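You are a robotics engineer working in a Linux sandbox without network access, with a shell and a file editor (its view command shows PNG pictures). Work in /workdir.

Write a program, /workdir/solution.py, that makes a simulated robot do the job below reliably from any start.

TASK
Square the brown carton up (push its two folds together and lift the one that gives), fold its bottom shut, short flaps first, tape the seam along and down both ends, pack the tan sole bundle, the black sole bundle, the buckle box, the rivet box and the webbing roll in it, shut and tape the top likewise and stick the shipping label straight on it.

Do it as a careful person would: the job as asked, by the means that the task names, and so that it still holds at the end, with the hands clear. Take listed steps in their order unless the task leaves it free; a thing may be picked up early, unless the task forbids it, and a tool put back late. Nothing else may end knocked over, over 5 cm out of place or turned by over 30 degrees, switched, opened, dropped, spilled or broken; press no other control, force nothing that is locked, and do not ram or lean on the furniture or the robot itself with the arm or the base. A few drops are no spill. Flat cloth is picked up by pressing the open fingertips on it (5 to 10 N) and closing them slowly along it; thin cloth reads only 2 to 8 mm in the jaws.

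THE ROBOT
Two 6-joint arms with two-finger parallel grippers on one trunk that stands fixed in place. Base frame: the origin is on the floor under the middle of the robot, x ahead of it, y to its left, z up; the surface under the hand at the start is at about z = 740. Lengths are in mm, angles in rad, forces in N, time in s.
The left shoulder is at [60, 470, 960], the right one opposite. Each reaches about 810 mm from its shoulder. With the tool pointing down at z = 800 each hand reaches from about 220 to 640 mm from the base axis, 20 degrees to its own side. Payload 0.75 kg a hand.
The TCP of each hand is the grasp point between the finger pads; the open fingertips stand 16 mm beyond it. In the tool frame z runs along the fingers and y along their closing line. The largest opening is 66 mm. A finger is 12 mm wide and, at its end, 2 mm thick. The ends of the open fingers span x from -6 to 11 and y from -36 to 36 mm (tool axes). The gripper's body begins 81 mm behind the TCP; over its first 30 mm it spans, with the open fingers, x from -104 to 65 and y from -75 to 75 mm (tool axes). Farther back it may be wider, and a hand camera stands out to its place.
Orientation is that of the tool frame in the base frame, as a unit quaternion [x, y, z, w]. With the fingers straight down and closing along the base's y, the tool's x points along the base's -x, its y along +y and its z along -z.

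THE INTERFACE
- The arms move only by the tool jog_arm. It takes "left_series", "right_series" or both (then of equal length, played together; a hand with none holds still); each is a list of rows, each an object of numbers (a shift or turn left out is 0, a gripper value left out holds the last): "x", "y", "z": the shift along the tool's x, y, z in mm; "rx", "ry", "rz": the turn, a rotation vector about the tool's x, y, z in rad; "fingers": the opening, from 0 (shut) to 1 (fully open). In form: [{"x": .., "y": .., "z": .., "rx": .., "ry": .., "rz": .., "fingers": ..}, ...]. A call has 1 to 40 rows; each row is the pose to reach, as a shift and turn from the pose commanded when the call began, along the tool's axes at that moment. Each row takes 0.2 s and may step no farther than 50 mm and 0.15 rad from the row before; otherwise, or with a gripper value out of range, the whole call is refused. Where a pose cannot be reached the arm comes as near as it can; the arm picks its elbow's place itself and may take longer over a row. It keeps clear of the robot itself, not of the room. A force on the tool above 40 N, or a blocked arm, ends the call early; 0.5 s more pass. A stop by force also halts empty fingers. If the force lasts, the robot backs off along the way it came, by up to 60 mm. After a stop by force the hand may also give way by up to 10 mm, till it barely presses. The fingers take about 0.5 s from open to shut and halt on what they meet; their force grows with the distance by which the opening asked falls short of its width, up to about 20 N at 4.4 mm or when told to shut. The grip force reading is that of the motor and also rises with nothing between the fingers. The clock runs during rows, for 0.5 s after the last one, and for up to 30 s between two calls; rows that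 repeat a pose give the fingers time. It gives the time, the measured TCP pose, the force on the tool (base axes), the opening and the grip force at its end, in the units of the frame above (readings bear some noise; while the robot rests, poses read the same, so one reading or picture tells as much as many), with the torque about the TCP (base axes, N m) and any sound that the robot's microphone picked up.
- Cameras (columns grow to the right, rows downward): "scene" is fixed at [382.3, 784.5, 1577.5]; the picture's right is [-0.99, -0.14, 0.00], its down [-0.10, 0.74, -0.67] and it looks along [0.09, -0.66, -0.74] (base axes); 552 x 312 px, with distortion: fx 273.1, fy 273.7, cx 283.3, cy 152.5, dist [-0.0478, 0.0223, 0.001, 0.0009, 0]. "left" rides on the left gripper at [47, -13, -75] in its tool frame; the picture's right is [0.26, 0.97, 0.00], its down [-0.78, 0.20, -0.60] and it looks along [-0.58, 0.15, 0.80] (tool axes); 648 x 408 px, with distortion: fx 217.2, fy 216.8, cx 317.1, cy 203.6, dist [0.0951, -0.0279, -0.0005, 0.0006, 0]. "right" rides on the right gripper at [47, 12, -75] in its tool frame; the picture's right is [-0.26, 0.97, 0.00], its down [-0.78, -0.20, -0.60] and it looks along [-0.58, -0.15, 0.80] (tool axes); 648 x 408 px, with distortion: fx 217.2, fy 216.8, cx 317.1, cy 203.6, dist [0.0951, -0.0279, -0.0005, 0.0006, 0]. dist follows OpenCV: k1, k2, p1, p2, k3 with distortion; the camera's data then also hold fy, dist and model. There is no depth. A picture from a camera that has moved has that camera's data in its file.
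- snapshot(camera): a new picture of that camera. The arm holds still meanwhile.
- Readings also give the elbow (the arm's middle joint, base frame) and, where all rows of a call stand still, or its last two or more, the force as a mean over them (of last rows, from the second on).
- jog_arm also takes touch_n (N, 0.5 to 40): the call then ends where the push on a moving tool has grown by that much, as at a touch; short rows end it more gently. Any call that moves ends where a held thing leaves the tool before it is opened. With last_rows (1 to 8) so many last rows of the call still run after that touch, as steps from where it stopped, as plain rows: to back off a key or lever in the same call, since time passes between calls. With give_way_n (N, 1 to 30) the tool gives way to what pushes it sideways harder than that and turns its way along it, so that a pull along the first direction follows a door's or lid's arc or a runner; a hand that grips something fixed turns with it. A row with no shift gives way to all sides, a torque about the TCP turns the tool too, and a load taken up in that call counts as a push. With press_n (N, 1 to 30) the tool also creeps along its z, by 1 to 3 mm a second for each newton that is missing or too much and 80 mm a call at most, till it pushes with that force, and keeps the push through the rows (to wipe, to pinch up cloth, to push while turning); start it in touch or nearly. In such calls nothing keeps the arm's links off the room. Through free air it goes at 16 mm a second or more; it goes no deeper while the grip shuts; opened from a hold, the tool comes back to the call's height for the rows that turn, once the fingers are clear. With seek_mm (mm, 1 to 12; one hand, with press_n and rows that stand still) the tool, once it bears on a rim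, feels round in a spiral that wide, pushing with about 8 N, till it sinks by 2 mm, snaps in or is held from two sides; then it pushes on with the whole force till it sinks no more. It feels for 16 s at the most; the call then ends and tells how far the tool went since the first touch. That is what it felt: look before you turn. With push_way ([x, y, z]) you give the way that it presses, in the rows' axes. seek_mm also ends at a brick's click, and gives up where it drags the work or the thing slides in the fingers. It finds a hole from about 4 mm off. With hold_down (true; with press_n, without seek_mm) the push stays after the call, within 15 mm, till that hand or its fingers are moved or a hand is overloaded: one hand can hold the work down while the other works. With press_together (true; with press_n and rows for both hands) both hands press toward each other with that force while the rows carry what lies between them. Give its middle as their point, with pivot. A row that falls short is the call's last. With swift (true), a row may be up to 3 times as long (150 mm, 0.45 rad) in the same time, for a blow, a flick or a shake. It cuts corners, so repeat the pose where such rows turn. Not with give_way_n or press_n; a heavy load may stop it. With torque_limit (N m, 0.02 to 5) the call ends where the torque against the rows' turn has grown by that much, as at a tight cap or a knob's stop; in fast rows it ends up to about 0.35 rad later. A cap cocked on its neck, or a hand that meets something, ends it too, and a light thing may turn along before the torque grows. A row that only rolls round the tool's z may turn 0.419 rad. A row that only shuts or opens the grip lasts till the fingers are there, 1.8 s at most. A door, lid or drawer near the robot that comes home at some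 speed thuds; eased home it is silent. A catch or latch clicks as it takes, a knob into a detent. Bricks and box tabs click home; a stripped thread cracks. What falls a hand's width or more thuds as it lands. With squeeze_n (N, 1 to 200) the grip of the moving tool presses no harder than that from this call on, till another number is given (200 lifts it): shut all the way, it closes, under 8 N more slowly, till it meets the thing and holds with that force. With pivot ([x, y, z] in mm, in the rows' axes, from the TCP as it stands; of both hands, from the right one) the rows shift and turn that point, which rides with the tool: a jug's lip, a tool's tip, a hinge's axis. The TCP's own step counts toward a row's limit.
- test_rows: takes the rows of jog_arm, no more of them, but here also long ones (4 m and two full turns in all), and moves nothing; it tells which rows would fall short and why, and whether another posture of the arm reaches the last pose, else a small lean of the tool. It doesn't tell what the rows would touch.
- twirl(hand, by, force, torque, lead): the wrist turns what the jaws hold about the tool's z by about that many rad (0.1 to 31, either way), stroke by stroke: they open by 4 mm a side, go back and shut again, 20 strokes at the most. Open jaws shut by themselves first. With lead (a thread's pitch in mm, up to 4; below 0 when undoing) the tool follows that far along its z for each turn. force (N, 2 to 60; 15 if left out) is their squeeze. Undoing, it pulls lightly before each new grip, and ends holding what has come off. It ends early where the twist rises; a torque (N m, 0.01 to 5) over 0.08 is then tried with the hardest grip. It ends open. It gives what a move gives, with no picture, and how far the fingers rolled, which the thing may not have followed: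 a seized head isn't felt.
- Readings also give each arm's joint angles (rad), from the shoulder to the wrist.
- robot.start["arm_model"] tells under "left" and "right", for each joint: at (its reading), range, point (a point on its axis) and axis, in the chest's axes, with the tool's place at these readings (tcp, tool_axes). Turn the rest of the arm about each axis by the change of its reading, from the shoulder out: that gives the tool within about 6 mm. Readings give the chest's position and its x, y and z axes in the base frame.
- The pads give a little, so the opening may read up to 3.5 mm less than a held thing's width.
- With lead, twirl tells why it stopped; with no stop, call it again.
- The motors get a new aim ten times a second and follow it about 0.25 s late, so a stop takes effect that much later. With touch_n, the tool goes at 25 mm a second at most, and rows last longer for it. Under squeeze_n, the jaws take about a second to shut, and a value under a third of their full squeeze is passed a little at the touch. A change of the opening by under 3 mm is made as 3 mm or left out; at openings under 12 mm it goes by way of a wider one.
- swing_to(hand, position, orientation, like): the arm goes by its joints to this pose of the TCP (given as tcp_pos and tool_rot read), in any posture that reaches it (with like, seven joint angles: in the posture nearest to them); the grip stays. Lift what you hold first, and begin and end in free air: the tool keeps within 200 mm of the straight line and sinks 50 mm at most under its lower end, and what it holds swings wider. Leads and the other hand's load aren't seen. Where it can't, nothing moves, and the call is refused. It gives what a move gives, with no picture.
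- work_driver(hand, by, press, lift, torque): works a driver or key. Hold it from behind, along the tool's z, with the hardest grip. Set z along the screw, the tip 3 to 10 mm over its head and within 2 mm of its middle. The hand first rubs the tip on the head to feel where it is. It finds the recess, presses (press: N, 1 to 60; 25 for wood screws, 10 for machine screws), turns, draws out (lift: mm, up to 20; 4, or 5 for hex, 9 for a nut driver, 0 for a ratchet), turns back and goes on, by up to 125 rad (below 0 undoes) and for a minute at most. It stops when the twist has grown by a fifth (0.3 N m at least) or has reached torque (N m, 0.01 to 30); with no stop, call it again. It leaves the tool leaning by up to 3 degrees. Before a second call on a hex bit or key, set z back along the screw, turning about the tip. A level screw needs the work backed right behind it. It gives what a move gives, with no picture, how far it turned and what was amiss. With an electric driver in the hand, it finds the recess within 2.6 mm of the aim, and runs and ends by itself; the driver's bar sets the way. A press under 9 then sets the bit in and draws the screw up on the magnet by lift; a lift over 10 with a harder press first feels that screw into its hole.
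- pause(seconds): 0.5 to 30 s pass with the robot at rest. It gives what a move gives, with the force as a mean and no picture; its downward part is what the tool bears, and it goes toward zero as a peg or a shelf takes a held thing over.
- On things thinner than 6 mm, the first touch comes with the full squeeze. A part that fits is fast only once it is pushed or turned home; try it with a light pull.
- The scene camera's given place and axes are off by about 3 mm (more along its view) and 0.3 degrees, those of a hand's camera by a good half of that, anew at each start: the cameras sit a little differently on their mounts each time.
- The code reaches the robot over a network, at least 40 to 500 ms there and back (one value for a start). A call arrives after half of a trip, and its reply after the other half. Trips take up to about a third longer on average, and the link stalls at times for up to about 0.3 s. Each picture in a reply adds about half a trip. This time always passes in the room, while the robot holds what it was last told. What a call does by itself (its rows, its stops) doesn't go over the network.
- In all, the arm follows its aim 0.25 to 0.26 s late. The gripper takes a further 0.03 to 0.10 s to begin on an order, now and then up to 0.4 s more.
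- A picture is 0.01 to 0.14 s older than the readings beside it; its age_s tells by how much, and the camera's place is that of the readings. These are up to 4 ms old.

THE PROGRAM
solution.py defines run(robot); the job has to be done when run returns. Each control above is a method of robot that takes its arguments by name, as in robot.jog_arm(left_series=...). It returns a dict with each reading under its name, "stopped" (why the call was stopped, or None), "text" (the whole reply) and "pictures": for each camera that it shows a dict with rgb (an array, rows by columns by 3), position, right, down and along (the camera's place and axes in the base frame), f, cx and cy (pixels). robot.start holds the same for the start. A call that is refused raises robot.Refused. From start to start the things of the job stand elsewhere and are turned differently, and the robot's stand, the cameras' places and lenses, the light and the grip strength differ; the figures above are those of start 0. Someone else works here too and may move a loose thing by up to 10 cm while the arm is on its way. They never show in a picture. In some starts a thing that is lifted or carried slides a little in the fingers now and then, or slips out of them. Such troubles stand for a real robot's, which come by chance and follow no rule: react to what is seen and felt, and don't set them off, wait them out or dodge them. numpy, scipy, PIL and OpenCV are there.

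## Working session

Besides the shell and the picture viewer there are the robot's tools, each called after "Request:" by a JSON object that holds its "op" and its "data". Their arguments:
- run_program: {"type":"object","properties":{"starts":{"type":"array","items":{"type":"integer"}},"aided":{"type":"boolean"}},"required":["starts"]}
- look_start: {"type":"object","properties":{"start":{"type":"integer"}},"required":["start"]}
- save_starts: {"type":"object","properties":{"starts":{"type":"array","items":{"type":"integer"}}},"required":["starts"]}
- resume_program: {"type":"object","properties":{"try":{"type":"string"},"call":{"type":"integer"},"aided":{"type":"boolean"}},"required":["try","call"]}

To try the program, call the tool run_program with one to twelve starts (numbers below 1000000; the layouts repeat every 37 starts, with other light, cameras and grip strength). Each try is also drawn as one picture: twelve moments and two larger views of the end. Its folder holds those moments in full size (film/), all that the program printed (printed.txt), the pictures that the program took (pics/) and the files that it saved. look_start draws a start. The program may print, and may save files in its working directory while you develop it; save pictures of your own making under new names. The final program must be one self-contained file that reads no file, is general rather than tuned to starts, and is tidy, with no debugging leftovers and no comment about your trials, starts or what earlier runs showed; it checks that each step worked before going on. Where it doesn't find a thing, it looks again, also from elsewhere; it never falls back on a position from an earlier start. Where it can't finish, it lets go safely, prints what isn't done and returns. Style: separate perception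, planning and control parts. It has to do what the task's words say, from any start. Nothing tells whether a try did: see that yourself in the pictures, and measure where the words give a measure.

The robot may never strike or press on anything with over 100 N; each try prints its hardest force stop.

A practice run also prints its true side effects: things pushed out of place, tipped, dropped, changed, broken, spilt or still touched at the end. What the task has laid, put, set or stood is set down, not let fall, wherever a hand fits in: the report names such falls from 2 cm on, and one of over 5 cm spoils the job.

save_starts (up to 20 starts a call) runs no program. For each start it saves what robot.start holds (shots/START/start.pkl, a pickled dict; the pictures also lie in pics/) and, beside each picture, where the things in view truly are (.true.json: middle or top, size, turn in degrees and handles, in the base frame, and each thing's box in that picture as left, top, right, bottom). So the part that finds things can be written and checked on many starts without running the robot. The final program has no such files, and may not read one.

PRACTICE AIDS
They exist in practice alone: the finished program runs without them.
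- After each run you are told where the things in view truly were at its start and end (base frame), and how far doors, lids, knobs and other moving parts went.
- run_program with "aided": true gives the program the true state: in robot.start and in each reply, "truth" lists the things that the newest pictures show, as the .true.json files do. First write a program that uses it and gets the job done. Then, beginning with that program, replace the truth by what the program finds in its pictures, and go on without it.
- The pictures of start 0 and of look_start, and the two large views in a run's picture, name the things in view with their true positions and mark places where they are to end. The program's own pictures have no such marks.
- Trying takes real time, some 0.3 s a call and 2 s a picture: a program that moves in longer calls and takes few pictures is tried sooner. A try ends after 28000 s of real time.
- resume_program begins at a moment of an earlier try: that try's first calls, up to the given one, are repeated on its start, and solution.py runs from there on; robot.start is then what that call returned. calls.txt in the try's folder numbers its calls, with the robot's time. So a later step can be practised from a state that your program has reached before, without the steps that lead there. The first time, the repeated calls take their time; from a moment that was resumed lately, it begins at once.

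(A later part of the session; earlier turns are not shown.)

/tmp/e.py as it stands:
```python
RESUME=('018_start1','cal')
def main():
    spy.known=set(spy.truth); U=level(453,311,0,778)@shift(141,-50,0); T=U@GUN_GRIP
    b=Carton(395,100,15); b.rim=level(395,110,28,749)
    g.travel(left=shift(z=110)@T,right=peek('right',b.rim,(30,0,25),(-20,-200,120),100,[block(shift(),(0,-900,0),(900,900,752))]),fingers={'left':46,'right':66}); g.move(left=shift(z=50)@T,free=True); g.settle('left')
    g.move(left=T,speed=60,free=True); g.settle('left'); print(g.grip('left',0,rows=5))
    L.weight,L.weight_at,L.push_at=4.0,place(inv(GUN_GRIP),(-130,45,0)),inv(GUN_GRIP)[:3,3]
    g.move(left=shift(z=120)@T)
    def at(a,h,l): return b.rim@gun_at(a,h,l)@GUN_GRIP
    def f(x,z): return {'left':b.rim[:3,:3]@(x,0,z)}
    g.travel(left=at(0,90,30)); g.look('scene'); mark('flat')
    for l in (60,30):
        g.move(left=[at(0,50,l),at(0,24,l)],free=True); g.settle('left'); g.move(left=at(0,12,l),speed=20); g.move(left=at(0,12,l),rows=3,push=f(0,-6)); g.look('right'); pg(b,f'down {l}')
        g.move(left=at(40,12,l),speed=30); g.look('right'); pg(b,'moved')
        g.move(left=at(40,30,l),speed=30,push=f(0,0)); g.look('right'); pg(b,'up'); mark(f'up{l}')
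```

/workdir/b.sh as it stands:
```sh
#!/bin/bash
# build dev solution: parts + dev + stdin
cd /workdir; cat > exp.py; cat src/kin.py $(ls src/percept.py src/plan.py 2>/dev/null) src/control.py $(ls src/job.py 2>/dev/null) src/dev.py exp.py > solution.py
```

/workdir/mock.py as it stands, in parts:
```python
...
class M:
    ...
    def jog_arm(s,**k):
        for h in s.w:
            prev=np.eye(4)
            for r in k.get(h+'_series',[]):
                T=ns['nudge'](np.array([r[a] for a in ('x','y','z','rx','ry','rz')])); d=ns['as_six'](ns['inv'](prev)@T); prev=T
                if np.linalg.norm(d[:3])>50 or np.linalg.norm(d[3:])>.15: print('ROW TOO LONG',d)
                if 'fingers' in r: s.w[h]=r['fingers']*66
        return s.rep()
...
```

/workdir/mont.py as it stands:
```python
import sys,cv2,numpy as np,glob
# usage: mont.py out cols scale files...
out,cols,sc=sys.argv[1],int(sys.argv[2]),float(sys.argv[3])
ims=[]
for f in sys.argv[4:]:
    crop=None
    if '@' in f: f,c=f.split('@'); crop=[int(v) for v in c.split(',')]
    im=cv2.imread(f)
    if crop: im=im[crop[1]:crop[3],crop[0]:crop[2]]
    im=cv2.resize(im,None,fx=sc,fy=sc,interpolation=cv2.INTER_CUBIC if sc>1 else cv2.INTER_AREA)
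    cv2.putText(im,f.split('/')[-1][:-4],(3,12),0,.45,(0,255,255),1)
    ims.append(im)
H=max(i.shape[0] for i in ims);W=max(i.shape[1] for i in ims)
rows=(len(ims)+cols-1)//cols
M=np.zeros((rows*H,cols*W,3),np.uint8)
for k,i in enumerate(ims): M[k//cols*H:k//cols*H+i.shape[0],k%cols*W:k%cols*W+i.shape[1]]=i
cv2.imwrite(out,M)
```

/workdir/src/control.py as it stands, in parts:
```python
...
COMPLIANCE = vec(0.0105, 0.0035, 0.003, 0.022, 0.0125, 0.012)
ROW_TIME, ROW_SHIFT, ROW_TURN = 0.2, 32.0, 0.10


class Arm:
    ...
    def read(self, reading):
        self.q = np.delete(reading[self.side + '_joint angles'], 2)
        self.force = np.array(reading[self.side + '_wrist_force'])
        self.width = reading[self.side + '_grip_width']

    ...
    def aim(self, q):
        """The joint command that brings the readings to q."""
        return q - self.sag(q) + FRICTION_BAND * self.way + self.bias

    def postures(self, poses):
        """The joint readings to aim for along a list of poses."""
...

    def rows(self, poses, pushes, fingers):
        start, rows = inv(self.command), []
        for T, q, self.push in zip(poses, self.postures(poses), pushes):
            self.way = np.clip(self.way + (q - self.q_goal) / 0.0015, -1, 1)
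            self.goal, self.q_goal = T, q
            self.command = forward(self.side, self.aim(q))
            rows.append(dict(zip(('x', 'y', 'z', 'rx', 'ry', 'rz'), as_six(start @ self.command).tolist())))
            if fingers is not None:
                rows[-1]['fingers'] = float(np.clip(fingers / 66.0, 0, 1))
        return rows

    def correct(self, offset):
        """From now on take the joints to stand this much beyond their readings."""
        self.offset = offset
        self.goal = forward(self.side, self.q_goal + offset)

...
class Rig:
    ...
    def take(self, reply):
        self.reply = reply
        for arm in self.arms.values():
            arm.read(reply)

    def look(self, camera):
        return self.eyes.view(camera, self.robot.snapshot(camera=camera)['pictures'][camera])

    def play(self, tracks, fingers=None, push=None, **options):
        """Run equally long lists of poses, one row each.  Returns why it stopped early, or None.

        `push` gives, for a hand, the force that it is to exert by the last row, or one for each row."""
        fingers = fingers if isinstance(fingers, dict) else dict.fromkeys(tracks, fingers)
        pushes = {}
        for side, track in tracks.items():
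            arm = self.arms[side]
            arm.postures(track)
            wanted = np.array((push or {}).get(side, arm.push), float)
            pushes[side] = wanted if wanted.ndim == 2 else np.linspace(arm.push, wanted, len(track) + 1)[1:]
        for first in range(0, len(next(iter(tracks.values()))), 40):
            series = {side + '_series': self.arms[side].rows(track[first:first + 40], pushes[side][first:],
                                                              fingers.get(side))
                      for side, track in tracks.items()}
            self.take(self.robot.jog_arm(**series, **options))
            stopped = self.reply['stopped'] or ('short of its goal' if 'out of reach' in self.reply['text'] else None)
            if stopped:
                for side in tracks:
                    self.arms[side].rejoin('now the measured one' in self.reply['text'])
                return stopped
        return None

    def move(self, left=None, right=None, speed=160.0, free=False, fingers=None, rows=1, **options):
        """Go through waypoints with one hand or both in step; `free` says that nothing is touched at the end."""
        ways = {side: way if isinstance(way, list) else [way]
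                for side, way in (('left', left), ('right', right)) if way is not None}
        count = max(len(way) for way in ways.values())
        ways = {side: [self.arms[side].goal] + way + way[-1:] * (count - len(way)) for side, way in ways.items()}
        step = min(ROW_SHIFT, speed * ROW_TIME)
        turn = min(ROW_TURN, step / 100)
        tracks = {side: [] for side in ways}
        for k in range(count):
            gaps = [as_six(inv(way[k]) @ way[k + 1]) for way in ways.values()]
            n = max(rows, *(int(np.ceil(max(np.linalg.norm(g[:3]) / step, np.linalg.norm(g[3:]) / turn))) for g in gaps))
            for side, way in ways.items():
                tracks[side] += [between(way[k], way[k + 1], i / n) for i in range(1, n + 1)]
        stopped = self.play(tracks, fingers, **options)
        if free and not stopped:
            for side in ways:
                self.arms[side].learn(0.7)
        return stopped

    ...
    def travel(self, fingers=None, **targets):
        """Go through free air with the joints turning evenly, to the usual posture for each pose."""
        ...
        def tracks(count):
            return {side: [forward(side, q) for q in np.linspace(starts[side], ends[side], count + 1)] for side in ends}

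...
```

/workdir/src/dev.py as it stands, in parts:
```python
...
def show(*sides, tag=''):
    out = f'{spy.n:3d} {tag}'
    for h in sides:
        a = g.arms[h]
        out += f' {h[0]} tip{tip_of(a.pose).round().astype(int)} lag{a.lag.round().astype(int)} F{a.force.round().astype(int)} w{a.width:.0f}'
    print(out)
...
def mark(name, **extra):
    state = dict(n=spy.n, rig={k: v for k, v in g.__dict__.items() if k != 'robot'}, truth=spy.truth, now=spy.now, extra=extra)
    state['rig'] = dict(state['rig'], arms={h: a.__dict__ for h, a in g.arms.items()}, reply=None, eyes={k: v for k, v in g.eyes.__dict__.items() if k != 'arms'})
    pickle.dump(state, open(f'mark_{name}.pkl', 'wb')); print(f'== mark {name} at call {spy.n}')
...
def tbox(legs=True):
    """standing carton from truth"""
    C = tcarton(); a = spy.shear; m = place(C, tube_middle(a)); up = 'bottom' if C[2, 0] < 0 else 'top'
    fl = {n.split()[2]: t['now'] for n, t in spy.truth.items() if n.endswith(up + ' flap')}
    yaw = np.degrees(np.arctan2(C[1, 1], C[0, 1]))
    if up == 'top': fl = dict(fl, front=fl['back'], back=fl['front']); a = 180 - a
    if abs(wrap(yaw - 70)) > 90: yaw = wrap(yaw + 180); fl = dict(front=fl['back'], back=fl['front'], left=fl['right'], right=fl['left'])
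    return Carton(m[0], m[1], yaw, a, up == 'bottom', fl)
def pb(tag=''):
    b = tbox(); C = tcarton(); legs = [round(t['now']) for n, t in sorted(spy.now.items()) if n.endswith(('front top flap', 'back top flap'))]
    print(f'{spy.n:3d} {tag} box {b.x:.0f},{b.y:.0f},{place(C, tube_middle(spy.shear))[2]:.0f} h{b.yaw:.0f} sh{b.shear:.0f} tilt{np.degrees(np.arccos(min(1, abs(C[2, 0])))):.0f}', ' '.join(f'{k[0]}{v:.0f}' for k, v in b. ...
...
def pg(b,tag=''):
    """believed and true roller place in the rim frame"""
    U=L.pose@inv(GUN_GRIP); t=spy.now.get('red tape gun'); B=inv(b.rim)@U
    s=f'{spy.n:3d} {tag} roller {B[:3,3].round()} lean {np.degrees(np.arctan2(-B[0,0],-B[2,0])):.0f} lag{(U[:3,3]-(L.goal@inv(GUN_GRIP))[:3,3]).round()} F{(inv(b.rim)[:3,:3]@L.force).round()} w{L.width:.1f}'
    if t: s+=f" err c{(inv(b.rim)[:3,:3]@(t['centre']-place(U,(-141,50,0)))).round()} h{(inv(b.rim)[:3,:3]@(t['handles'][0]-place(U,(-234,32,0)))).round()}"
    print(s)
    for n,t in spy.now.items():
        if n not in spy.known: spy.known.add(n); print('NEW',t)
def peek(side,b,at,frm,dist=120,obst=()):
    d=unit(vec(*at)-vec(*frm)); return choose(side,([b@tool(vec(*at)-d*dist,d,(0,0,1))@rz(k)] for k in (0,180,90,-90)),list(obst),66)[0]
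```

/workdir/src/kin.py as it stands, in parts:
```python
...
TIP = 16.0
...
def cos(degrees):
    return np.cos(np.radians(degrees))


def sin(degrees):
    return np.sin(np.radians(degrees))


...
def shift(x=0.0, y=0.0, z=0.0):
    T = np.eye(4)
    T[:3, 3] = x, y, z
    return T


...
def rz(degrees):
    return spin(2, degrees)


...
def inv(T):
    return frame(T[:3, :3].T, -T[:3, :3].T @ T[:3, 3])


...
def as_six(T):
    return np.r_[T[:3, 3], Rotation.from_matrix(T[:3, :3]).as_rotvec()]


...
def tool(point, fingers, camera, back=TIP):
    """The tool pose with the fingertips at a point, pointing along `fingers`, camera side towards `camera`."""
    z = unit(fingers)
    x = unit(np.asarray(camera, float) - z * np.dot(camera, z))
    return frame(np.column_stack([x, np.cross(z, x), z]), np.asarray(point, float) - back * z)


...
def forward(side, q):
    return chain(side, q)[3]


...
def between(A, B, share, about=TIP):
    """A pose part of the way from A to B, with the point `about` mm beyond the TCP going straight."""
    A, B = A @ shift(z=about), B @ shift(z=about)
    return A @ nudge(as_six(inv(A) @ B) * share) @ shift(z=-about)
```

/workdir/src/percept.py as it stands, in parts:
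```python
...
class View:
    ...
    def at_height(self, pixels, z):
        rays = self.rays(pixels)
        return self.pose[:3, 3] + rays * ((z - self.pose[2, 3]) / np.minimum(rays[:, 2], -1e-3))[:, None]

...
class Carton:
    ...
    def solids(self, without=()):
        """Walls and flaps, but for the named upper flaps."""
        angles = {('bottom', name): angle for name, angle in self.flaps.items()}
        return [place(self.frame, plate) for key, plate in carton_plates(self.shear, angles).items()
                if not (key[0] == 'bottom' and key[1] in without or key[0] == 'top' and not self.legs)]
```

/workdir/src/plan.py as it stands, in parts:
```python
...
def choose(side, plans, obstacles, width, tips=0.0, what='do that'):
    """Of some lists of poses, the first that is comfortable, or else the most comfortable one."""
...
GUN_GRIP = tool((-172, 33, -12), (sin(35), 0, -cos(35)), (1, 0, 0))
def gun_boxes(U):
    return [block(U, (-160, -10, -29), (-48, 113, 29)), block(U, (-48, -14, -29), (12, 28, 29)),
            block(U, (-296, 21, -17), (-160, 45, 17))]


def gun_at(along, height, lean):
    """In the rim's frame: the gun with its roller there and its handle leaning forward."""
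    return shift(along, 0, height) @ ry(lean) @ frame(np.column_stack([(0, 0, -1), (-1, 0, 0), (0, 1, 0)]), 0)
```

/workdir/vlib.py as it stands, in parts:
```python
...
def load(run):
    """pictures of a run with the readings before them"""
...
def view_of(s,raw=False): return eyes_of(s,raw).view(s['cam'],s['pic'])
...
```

View /workdir/v/a.png

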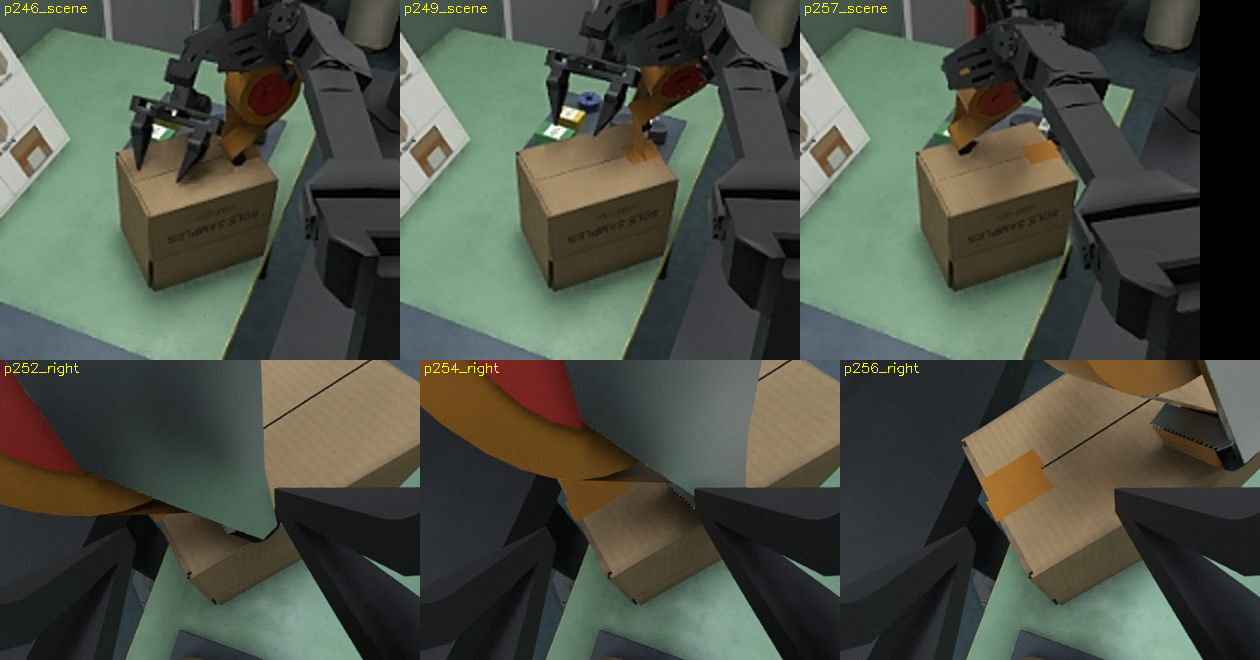

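```bash
cd /workdir
./b.sh <<'E'
RESUME=('048_start1','wall')
def main():
    spy.known=set(spy.truth); g.look('scene'); b=tbox()
    def at(a,h,l=8): return b.rim@gun_at(a,h,l)@GUN_GRIP
    def f(x,z): return {'left':b.rim[:3,:3]@(x,0,z)}
    def rel(T,*d): return shift(*b.rim[:3,:3]@d)@T
    g.move(left=at(-125.5,-42,0),speed=20); g.move(left=at(-125.5,-42,0),rows=4,push=f(9,0)); pg(b,'wall')
    g.move(left=at(-125.5,-20,0),speed=30,push=f(9,2)); pg(b); g.move(left=at(-125.5,2,0),speed=30,push=f(6,2)); pg(b); pb()
    g.move(left=[at(-121,12,2),at(-112,17,4)],speed=25,push=f(3,0)); pg(b,'edge')
    g.move(left=at(-98,15,5),speed=25,push=f(4,-7)); pg(b); g.move(left=at(-75,14.5,5),speed=30,push=f(4,-10)); g.move(left=L.goal,push=f(0,-10),rows=2); g.look('scene'); pg(b); pb(); mark('top')
    H=b.rim@tool((-20,-62,3),(sin(25),sin(35),-cos(42)),(1,0,0)); H=choose('right',([H@rz(k)] for k in (0,180,90,-90)),b.solids()+[x for a in (-75,-20,40) for x in gun_boxes(at(a,14)@inv(GUN_GRIP))],0,20)[0]
    R0=R.goal; g.move(right=rel(R0,0,0,8),push={'right':(0,0,0)},speed=40); g.move(right=rel(R0,10,-120,25)); pb()
    g.travel(right=peek('right',b.rim,(-115,0,-15),(-230,-200,60),130)); g.look('right')
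    g.travel(right=rel(H,0,-30,50),fingers=0); g.move(right=rel(H,0,0,12),free=True); g.move(right=H,speed=30); g.move(right=H,rows=3,push={'right':(0,0,-14)}); show('right'); pb()
    for a,l in ((0,10),(95,30)): g.move(left=at(a,14.5,l),speed=50,push=f(4,-8)); pg(b)
    g.look('scene'); pb(); mark('far')
    g.move(left=at(112,14.5,55),speed=30,push=f(3,-5)); pg(b)
    g.move(left=at(122,8,57),speed=25,push=f(0,-4)); g.move(left=at(125.5,-3,57),speed=25,push=f(-5,-3)); pg(b)
    g.move(left=at(125.5,-45,57),speed=30,push=f(-7,-3)); g.look('scene'); pg(b); pb(); mark('down')
    for l in (48,40,32,24,16):
        g.move(left=at(125.5+max(0,44-l)*.4,-48,l),speed=30,push=f(-3,-3)); pg(b,str(l))
        if 'snap' in g.reply['text']: break
    g.move(left=rel(L.goal,25,0,0),speed=40,push=f(0,0)); g.look('scene'); pb(); mark('cut')
E
python3 mock.py 1 2>&1 | grep -i -E -A3 "trouble|row|error"
```

```text
ROW TOO LONG [ 40.2   5.2 -36.5  -0.    0.1  -0. ]
251  box 386,-18,871 h46 sh88 tilt0 f90 l90 b90 r90 legs [0]
257  r tip[417 -75 924] lag[0 0 0] F[0 0 0] w0
257  box 386,-18,871 h46 sh88 tilt0 f90 l90 b90 r90 legs [0]
```

```bash
cd /workdir; python3 - <<'E'
s=open('src/control.py').read()
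a=s.index('    def rows(self, poses, pushes, fingers):'); b=s.index('    def correct(self')
s=s[:a]+'''    def commands(self, poses, pushes):
        """The poses to command, beginning with the present command, for the hand to pass through these."""
        found = [self.command]
        for T, q, self.push in zip(poses, self.postures(poses), pushes):
            self.way = np.clip(self.way + (q - self.q_goal) / 0.0015, -1, 1)
            self.goal, self.q_goal, self.command = T, q, forward(self.side, self.aim(q))
            found.append(self.command)
        return found

'''+s[b:]
a=s.index("        pushes = {}\n        for side, track in tracks.items():"); b=s.index("            self.take(self.robot.jog_arm(")
s=s[:a]+'''        for side, track in tracks.items():
            self.arms[side].postures(track)
        ways = {}
        for side, track in tracks.items():
            arm = self.arms[side]
            wanted = np.array((push or {}).get(side, arm.push), float)
            ways[side] = arm.commands(track, wanted if wanted.ndim == 2 else np.linspace(arm.push, wanted, len(track) + 1)[1:])
        ways = in_steps(ways, LONGEST_SHIFT, LONGEST_TURN, about=0)
        for first in range(0, len(next(iter(ways.values()))) - 1, 40):
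            series = {side + '_series': [row(inv(way[first]) @ T, fingers.get(side)) for T in way[first + 1:first + 41]]
                      for side, way in ways.items()}
'''+s[b:]
a=s.index("        turn = min(ROW_TURN, step / 100)"); b=s.index("        if free and not stopped:")
s=s[:a]+'''        change = max([np.linalg.norm(force - self.arms[side].push) for side, force in (push or {}).items()], default=0)
        ways = in_steps(ways, step, min(ROW_TURN, step / 100), max(rows, int(change / count / 3) + 1))
        stopped = self.play({side: way[1:] for side, way in ways.items()}, fingers, push, **options)
'''+s[b:]
s=s.replace("fingers=None, rows=1, **options):","fingers=None, rows=1, push=None, **options):")
s=s.replace('''ROW_TIME, ROW_SHIFT, ROW_TURN = 0.2, 32.0, 0.10
''','''ROW_TIME, ROW_SHIFT, ROW_TURN, LONGEST_SHIFT, LONGEST_TURN = 0.2, 32.0, 0.10, 46.0, 0.14


def in_steps(ways, step, turn, least=1, about=TIP):
    """Equally long lists of poses, filled in alike so that no step is longer than given."""
    filled = {side: way[:1] for side, way in ways.items()}
    for k in range(len(next(iter(ways.values()))) - 1):
        gaps = np.array([as_six(inv(way[k]) @ way[k + 1]) for way in ways.values()])
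        count = max(least, int(np.ceil(max(np.linalg.norm(gaps[:, :3], axis=1).max() / step,
                                           np.linalg.norm(gaps[:, 3:], axis=1).max() / turn))))
        for side, way in ways.items():
            filled[side] += [between(way[k], way[k + 1], i / count, about) for i in range(1, count + 1)]
    return filled


def row(change, fingers):
    values = dict(zip(('x', 'y', 'z', 'rx', 'ry', 'rz'), as_six(change).tolist()))
    return values if fingers is None else {**values, 'fingers': float(np.clip(fingers / 66.0, 0, 1))}
''')
open('src/control.py','w').write(s)
E
cp exp.py /tmp/e.py; ./b.sh < /tmp/e.py; python3 mock.py 1 2>&1 | grep -i -E -A3 "trouble|row|error|mark cut"
```

```text
== mark cut at call 272
```

Request:
{"op": "resume_program", "data": {"try": "runs/048_start1", "call": 239, "aided": true}}

```text
start 1: the program ran to its end; ended at 497 s after 30 calls; force stops 0; side effects: carton back bottom is still touched; tape gun is still touched; picture: runs/054_start1/film.png
truly, at the start (base frame, mm): tan sole bundle middle [405.0, -250.0, 768.0], turned -87.0 degrees; brown carton inside top [395.0, 100.0, 823.0], turned -90.0 degrees; black sole bundle middle [405.0, -340.0, 768.0], turned -87.0 degrees; buckle box middle [560.0, -242.0, 767.0], turned -94.0 degrees; rivet box middle [560.0, -320.0, 765.0], turned -94.0 degrees; webbing roll middle [545.0, -403.0, 761.0], turned -90.0 degrees; shipping label middle [525.0, 460.0, 824.0], turned -90.0 degrees; brown carton right bottom flap middle [353.0, -90.0, 745.0], turned to -0.0 degrees (shut 90.0, open 0.0); brown carton back bottom flap middle [349.0, -60.0, 751.0], turned to 0.0 degrees (shut 90.0, open 0.0); brown carton back wall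 middle [440.0, -60.0, 751.0], turned to 178.0 degrees (shut 90.0, open 0.0); sample board middle [470.0, -325.0, 744.0], turned -90.0 degrees; brown carton left bottom flap middle [353.0, 130.0, 748.0], turned to 0.0 degrees (shut 90.0, open 0.0); brown carton front bottom flap middle [349.0, 100.0, 742.0], turned to 0.0 degrees (shut 90.0, open 0.0); brown carton back top flap middle [531.0, -60.0, 751.0], turned to 0.0 degrees (shut 90.0, open 0.0); brown carton left wall middle [440.0, 130.0, 748.0], turned to 2.0 degrees (shut 90.0, open 0.0); brown carton left top flap middle [527.0, 130.0, 748.0], turned to 0.0 degrees (shut 90.0, open 0.0)
truly, at the end (base frame, mm): brown carton middle [328.0, 41.0, 871.0], turned -134.0 degrees; tan sole bundle middle [405.0, -250.0, 768.0], turned -87.0 degrees; brown carton inside top [387.0, -16.0, 916.0], turned -134.0 degrees; black sole bundle middle [405.0, -340.0, 768.0], turned -87.0 degrees; buckle box middle [560.0, -242.0, 767.0], turned -94.0 degrees; rivet box middle [560.0, -320.0, 765.0], turned -94.0 degrees; shipping label middle [525.0, 460.0, 824.0], turned -90.0 degrees; brown carton back bottom flap middle [414.0, -48.0, 922.0], turned to 90.3 degrees (shut 90.0, open 0.0); red tape gun middle [526.0, 130.0, 1018.0], turned -135.0 degrees; brown carton back wall middle [443.0, -76.0, 871.0], turned to 91.6 degrees (shut 90.0, open 0.0); brown carton front bottom flap middle [358.0, 12.0, 922.0], turned to 90.2 degrees (shut 90.0, open 0.0); brown carton left bottom flap middle [434.0, 34.0, 918.0], turned to 90.0 degrees (shut 90.0, open 0.0); brown carton back top flap middle [443.0, -75.0, 780.0], turned to 1.4 degrees (shut 90.0, open 0.0); brown carton left wall middle [463.0, 63.0, 871.0], turned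 to 88.4 degrees (shut 90.0, open 0.0); sample board middle [470.0, -325.0, 744.0], turned -90.0 degrees; carton leaflet middle [840.0, 20.0, 873.0], turned -90.0 degrees
truly, parts that move: brown carton right bottom flap turns from 90 (shut) to 0 (open) degrees: -0 at the start, -0 to 90 on the way, 90 at the end; brown carton back bottom flap turns from 90 (shut) to 0 (open) degrees: 0 at the start, 0 to 90.3 on the way, 90.3 at the end; brown carton back wall turns from 90 (shut) to 0 (open) degrees: 178 at the start, 91.6 to 178 on the way, 91.6 at the end; brown carton left bottom flap turns from 90 (shut) to 0 (open) degrees: 0 at the start, 0 to 90 on the way, 90 at the end; brown carton front bottom flap turns from 90 (shut) to 0 (open) degrees: 0 at the start, 0 to 90.3 on the way, 90.2 at the end; brown carton back top flap turns from 90 (shut) to 0 (open) degrees: 0 at the start, 0 to 1.7 on the way, 1.4 at the end; brown carton left wall turns from 90 (shut) to 0 (open) degrees: 2 at the start, 2 to 88.4 on the way, 88.4 at the end; brown carton left top flap turns from 90 (shut) to 0 (open) degrees: 0 at the start, 0 to 0 on the way, 0 at the end
   !!242 heard: rip
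242 wall roller [-113.   -3.  -37.] lean -1 lag[10.  7.  5.] F[-3.  2. -5.] w22.6 err c[-3. -0.  3.] h[ 3. -1.  1.]
   !!243 heard: rip
243  roller [-110.   -3.  -14.] lean -2 lag[13.  9.  6.] F[-4.  1. -6.] w22.6 err c[-4. -0.  2.] h[ 5. -2.  1.]
244  roller [-106.   -7.   10.] lean -2 lag[18.  9.  8.] F[-1.  3. -5.] w22.6 err c[-3.  0.  2.] h[ 3. -1.  1.]
244  box 386,-18,871 h46 sh88 tilt0 f90 l90 b90 r90 legs [0]
   !!245 heard: rip
245 edge roller [-94.  -4.  16.] lean 2 lag[15. 10. -1.] F[-6. -7. -1.] w21.8 err c[-1.  0.  0.] h[-1. -1.  1.]
   !!246 heard: rip
246  roller [-78.  -1.  15.] lean 4 lag[15. 13. -0.] F[-4. -6.  2.] w21.8 err c[-1.  0.  0.] h[-2. -1.  1.]
   !!247 heard: rip
249  roller [-60.   1.  15.] lean 4 lag[10. 11.  0.] F[-0. -2.  3.] w21.8 err c[-1.  0.  0.] h[-3. -1.  1.]
249  box 386,-18,871 h46 sh88 tilt0 f90 l90 b90 r90 legs [0]
== mark top at call 249
251  box 386,-18,871 h46 sh88 tilt0 f90 l90 b90 r90 legs [0]
257  r tip[417 -74 924] lag[0 1 0] F[ 1  1 16] w0
257  box 386,-18,871 h46 sh88 tilt0 f90 l90 b90 r90 legs [1]
   !!258 heard: rip, rip
258  roller [20.  0. 15.] lean 8 lag[14. 15.  0.] F[-2. -6.  3.] w21.8 err c[ 0. -0. -1.] h[-2. -0.  1.]
   !!259 heard: rip, rip
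259  roller [124.   5.   4.] lean 27 lag[ 17.  24. -11.] F[-1.  3. -3.] w21.8 err c[-1.  0.  1.] h[-2. -0.  1.]
260  box 386,-18,871 h46 sh88 tilt0 f90 l90 b90 r90 legs [1]
== mark far at call 260
261  roller [130.   5.   3.] lean 52 lag[  9.  17. -12.] F[-3.  5. -5.] w21.8 err c[-1.  0.  1.] h[-1. -0.  2.]
   !!263 heard: rip
263  roller [125.   4.  -2.] lean 56 lag[-3.  2.  1.] F[ 3. -1. -2.] w21.8 err c[-2.  1.  0.] h[-3. -1.  4.]
265  roller [122.   4. -43.] lean 57 lag[-5.  0.  2.] F[ 5. -1. -2.] w22.0 err c[-1. -0. -0.] h[-3. -1.  3.]
265  box 386,-18,871 h46 sh88 tilt0 f90 l90 b90 r90 legs [1]
== mark down at call 265
266 48 roller [121.   4. -53.] lean 47 lag[-6. -1. -5.] F[ 5. -6. -5.] w22.0 err c[-1. -0. -1.] h[-4. -1.  3.]
   !!267 heard: snap
267 40 roller [122.   4. -52.] lean 40 lag[-6. -0. -4.] F[ 4. -7. -6.] w22.0 err c[-1.  0. -1.] h[-4. -1.  3.]
269  box 386,-18,871 h46 sh88 tilt0 f90 l90 b90 r90 legs [1]
== mark cut at call 269
```

```bash
cd /workdir; ls runs/054_start1/p*.png; python3 mont.py v/a.png 3 2.2 runs/054_start1/p260_scene.png@190,40,380,220 runs/054_start1/p265_scene.png@190,40,380,220 runs/054_start1/p269_scene.png@190,40,380,220; python3 mont.py v/b.png 1 1.0 runs/054_start1/p253_right.png; python3 -c "
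import cv2,numpy as np
a,b=cv2.imread('v/a.png'),cv2.imread('v/b.png'); M=np.zeros((a.shape[0]+b.shape[0],max(a.shape[1],b.shape[1]),3),np.uint8); M[:a.shape[0],:a.shape[1]]=a; M[a.shape[0]:,:b.shape[1]]=b; cv2.imwrite('v/a.png',M)"
```

```text
runs/054_start1/p000_left.png
runs/054_start1/p240_scene.png
runs/054_start1/p249_scene.png
runs/054_start1/p253_right.png
runs/054_start1/p260_scene.png
runs/054_start1/p265_scene.png
runs/054_start1/p269_scene.png
```

View /workdir/v/a.png

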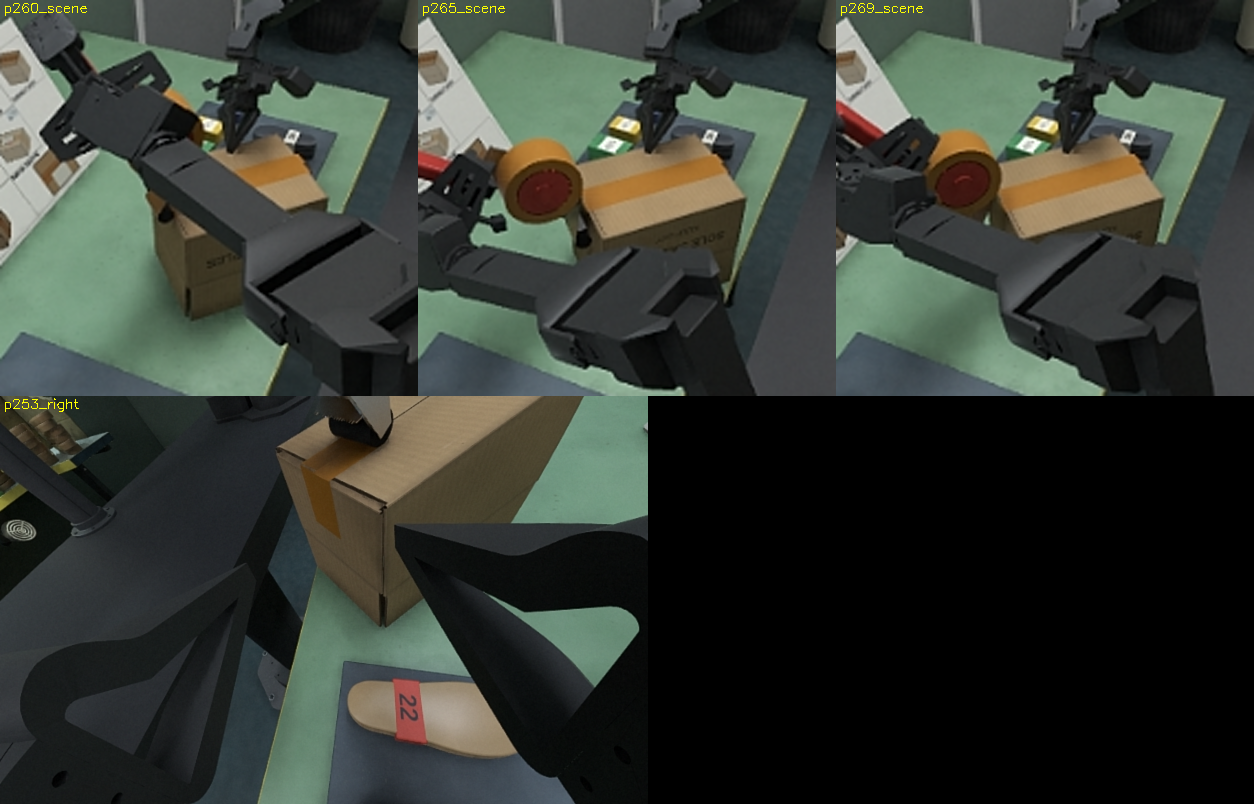

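```bash
cd /workdir
python3 - <<'E'
import pickle
t=pickle.load(open('/workdir/runs/054_start1/mark_cut.pkl','rb'))['truth']
for n in t:
    if not n.startswith('brown'): print(t[n])
from vlib import *
v=view_of([s for s in load('049_start1') if s['cam']=='scene'][-1]); print(v.at_height([(483,200)],836))
E
cat mock.py | head -60
```

```text
{'name': 'tan sole bundle', 'centre': [405.0, -250.0, 768.0], 'size': [54.0, 142.0, 38.0], 'yaw': -87.0, 'tilt': 0, 'foot_top_z': [749.0, 787.0]}
{'name': 'black sole bundle', 'centre': [405.0, -340.0, 768.0], 'size': [49.0, 129.0, 38.0], 'yaw': -87.0, 'tilt': 0, 'foot_top_z': [749.0, 787.0]}
{'name': 'buckle box', 'centre': [560.0, -242.0, 767.0], 'size': [48.0, 75.0, 36.0], 'yaw': -94.0, 'tilt': 0, 'foot_top_z': [749.0, 785.0]}
{'name': 'rivet box', 'centre': [560.0, -320.0, 765.0], 'size': [42.0, 60.0, 32.0], 'yaw': -94.0, 'tilt': 0, 'foot_top_z': [749.0, 781.0]}
{'name': 'webbing roll', 'centre': [545.0, -403.0, 761.0], 'size': [54.0, 54.0, 25.0], 'yaw': -90.0, 'tilt': 0, 'foot_top_z': [749.0, 774.0]}
{'name': 'shipping label', 'centre': [525.0, 460.0, 824.0], 'size': [76.0, 114.0, 0.0], 'yaw': -90.0, 'tilt': 0, 'foot_top_z': [823.0, 825.0]}
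{'name': 'sample board', 'centre': [470.0, -325.0, 744.0], 'size': [240.0, 300.0, 9.0], 'yaw': -90.0, 'tilt': 0, 'foot_top_z': [740.0, 749.0]}
{'name': 'red tape gun', 'centre': [526.0, 130.0, 1018.0], 'size': [307.0, 125.0, 58.0], 'yaw': -135.0, 'tilt': 90, 'foot_top_z': [858.0, 1178.0], 'handles': [[575.0, 180.0, 1082.0]]}
{'name': 'tape and label board', 'centre': [460.0, 385.0, 744.0], 'size': [280.0, 340.0, 9.0], 'yaw': -90.0, 'tilt': 0, 'foot_top_z': [740.0, 749.0]}
{'name': 'label feeder', 'centre': [551.0, 460.0, 786.0], 'size': [120.0, 118.0, 75.0], 'yaw': -90.0, 'tilt': 0, 'foot_top_z': [749.0, 824.0]}
[[-207.9   -6.6  836. ]]
import sys,pickle,os,numpy as np
sys.path.insert(0,'/workdir')
ns={}
exec(compile(open('/workdir/solution.py').read(),'/workdir/solution.py','exec'),ns); ns['MOCK']=True
from scipy.spatial.transform import Rotation
class M:
    class Refused(Exception): pass
    def __init__(s,start):
        s.start=pickle.load(open(f'/workdir/shots/{start}/start.pkl','rb'))
        import truthutil
        s.start['truth']=list(truthutil.things(start).values()); s.w={'left':66,'right':66}
    def adopt(s,g): s.start['truth']=list(ns['spy'].now.values())
    def rep(s):
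        r=dict(s.start); r['pictures']={}; r['text']='t:'
        for h,a in ns['g'].arms.items():
            r[h+'_joint angles']=list(np.insert(a.q_goal,2,0)); r[h+'_grip_width']=s.w[h]
        return r
    def jog_arm(s,**k):
        for h in s.w:
            prev=np.eye(4)
            for r in k.get(h+'_series',[]):
                T=ns['nudge'](np.array([r[a] for a in ('x','y','z','rx','ry','rz')])); d=ns['as_six'](ns['inv'](prev)@T); prev=T
                if np.linalg.norm(d[:3])>50 or np.linalg.norm(d[3:])>.15: print('ROW TOO LONG',d)
                if 'fingers' in r: s.w[h]=r['fingers']*66
        return s.rep()
    def swing_to(s,hand,position,orientation,like=None):
        r=s.rep(); a=ns['g'].arms[hand]; q=np.delete(like,2); r[hand+'_joint angles']=list(np.insert(q+a.sag(q)-ns['FRICTION_BAND']*a.way,2,0)); return r
    def pause(s,seconds): return s.rep()
    def snapshot(s,camera): return dict(s.start,text='')
m=M(int(sys.argv[1]) if len(sys.argv)>1 else 0)
os.chdir('/tmp'); ns['run'](m)
```

```bash
cd /workdir; ls; wc -l src/*.py; cat b.sh
```

```text
K.py
an1.py
an2.py
an3.py
an4.py
b.sh
cal1.py
cal2.py
colors.py
design.py
exp.py
jl.py
lay.py
lg.py
lib0.py
mock.py
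mont.py
pics
plot.py
runs
shots
solution.py
src
start0
t1.py
t2.py
t3.py
truthutil.py
v
vlib.py
  218 src/control.py
  106 src/dev.py
   94 src/dev0.py
   68 src/job.py
  178 src/kin.py
  443 src/percept.py
  132 src/plan.py
 1239 total
#!/bin/bash
# build dev solution: parts + dev + stdin
cd /workdir; cat > exp.py; cat src/kin.py $(ls src/percept.py src/plan.py 2>/dev/null) src/control.py $(ls src/job.py 2>/dev/null) src/dev.py exp.py > solution.py
```

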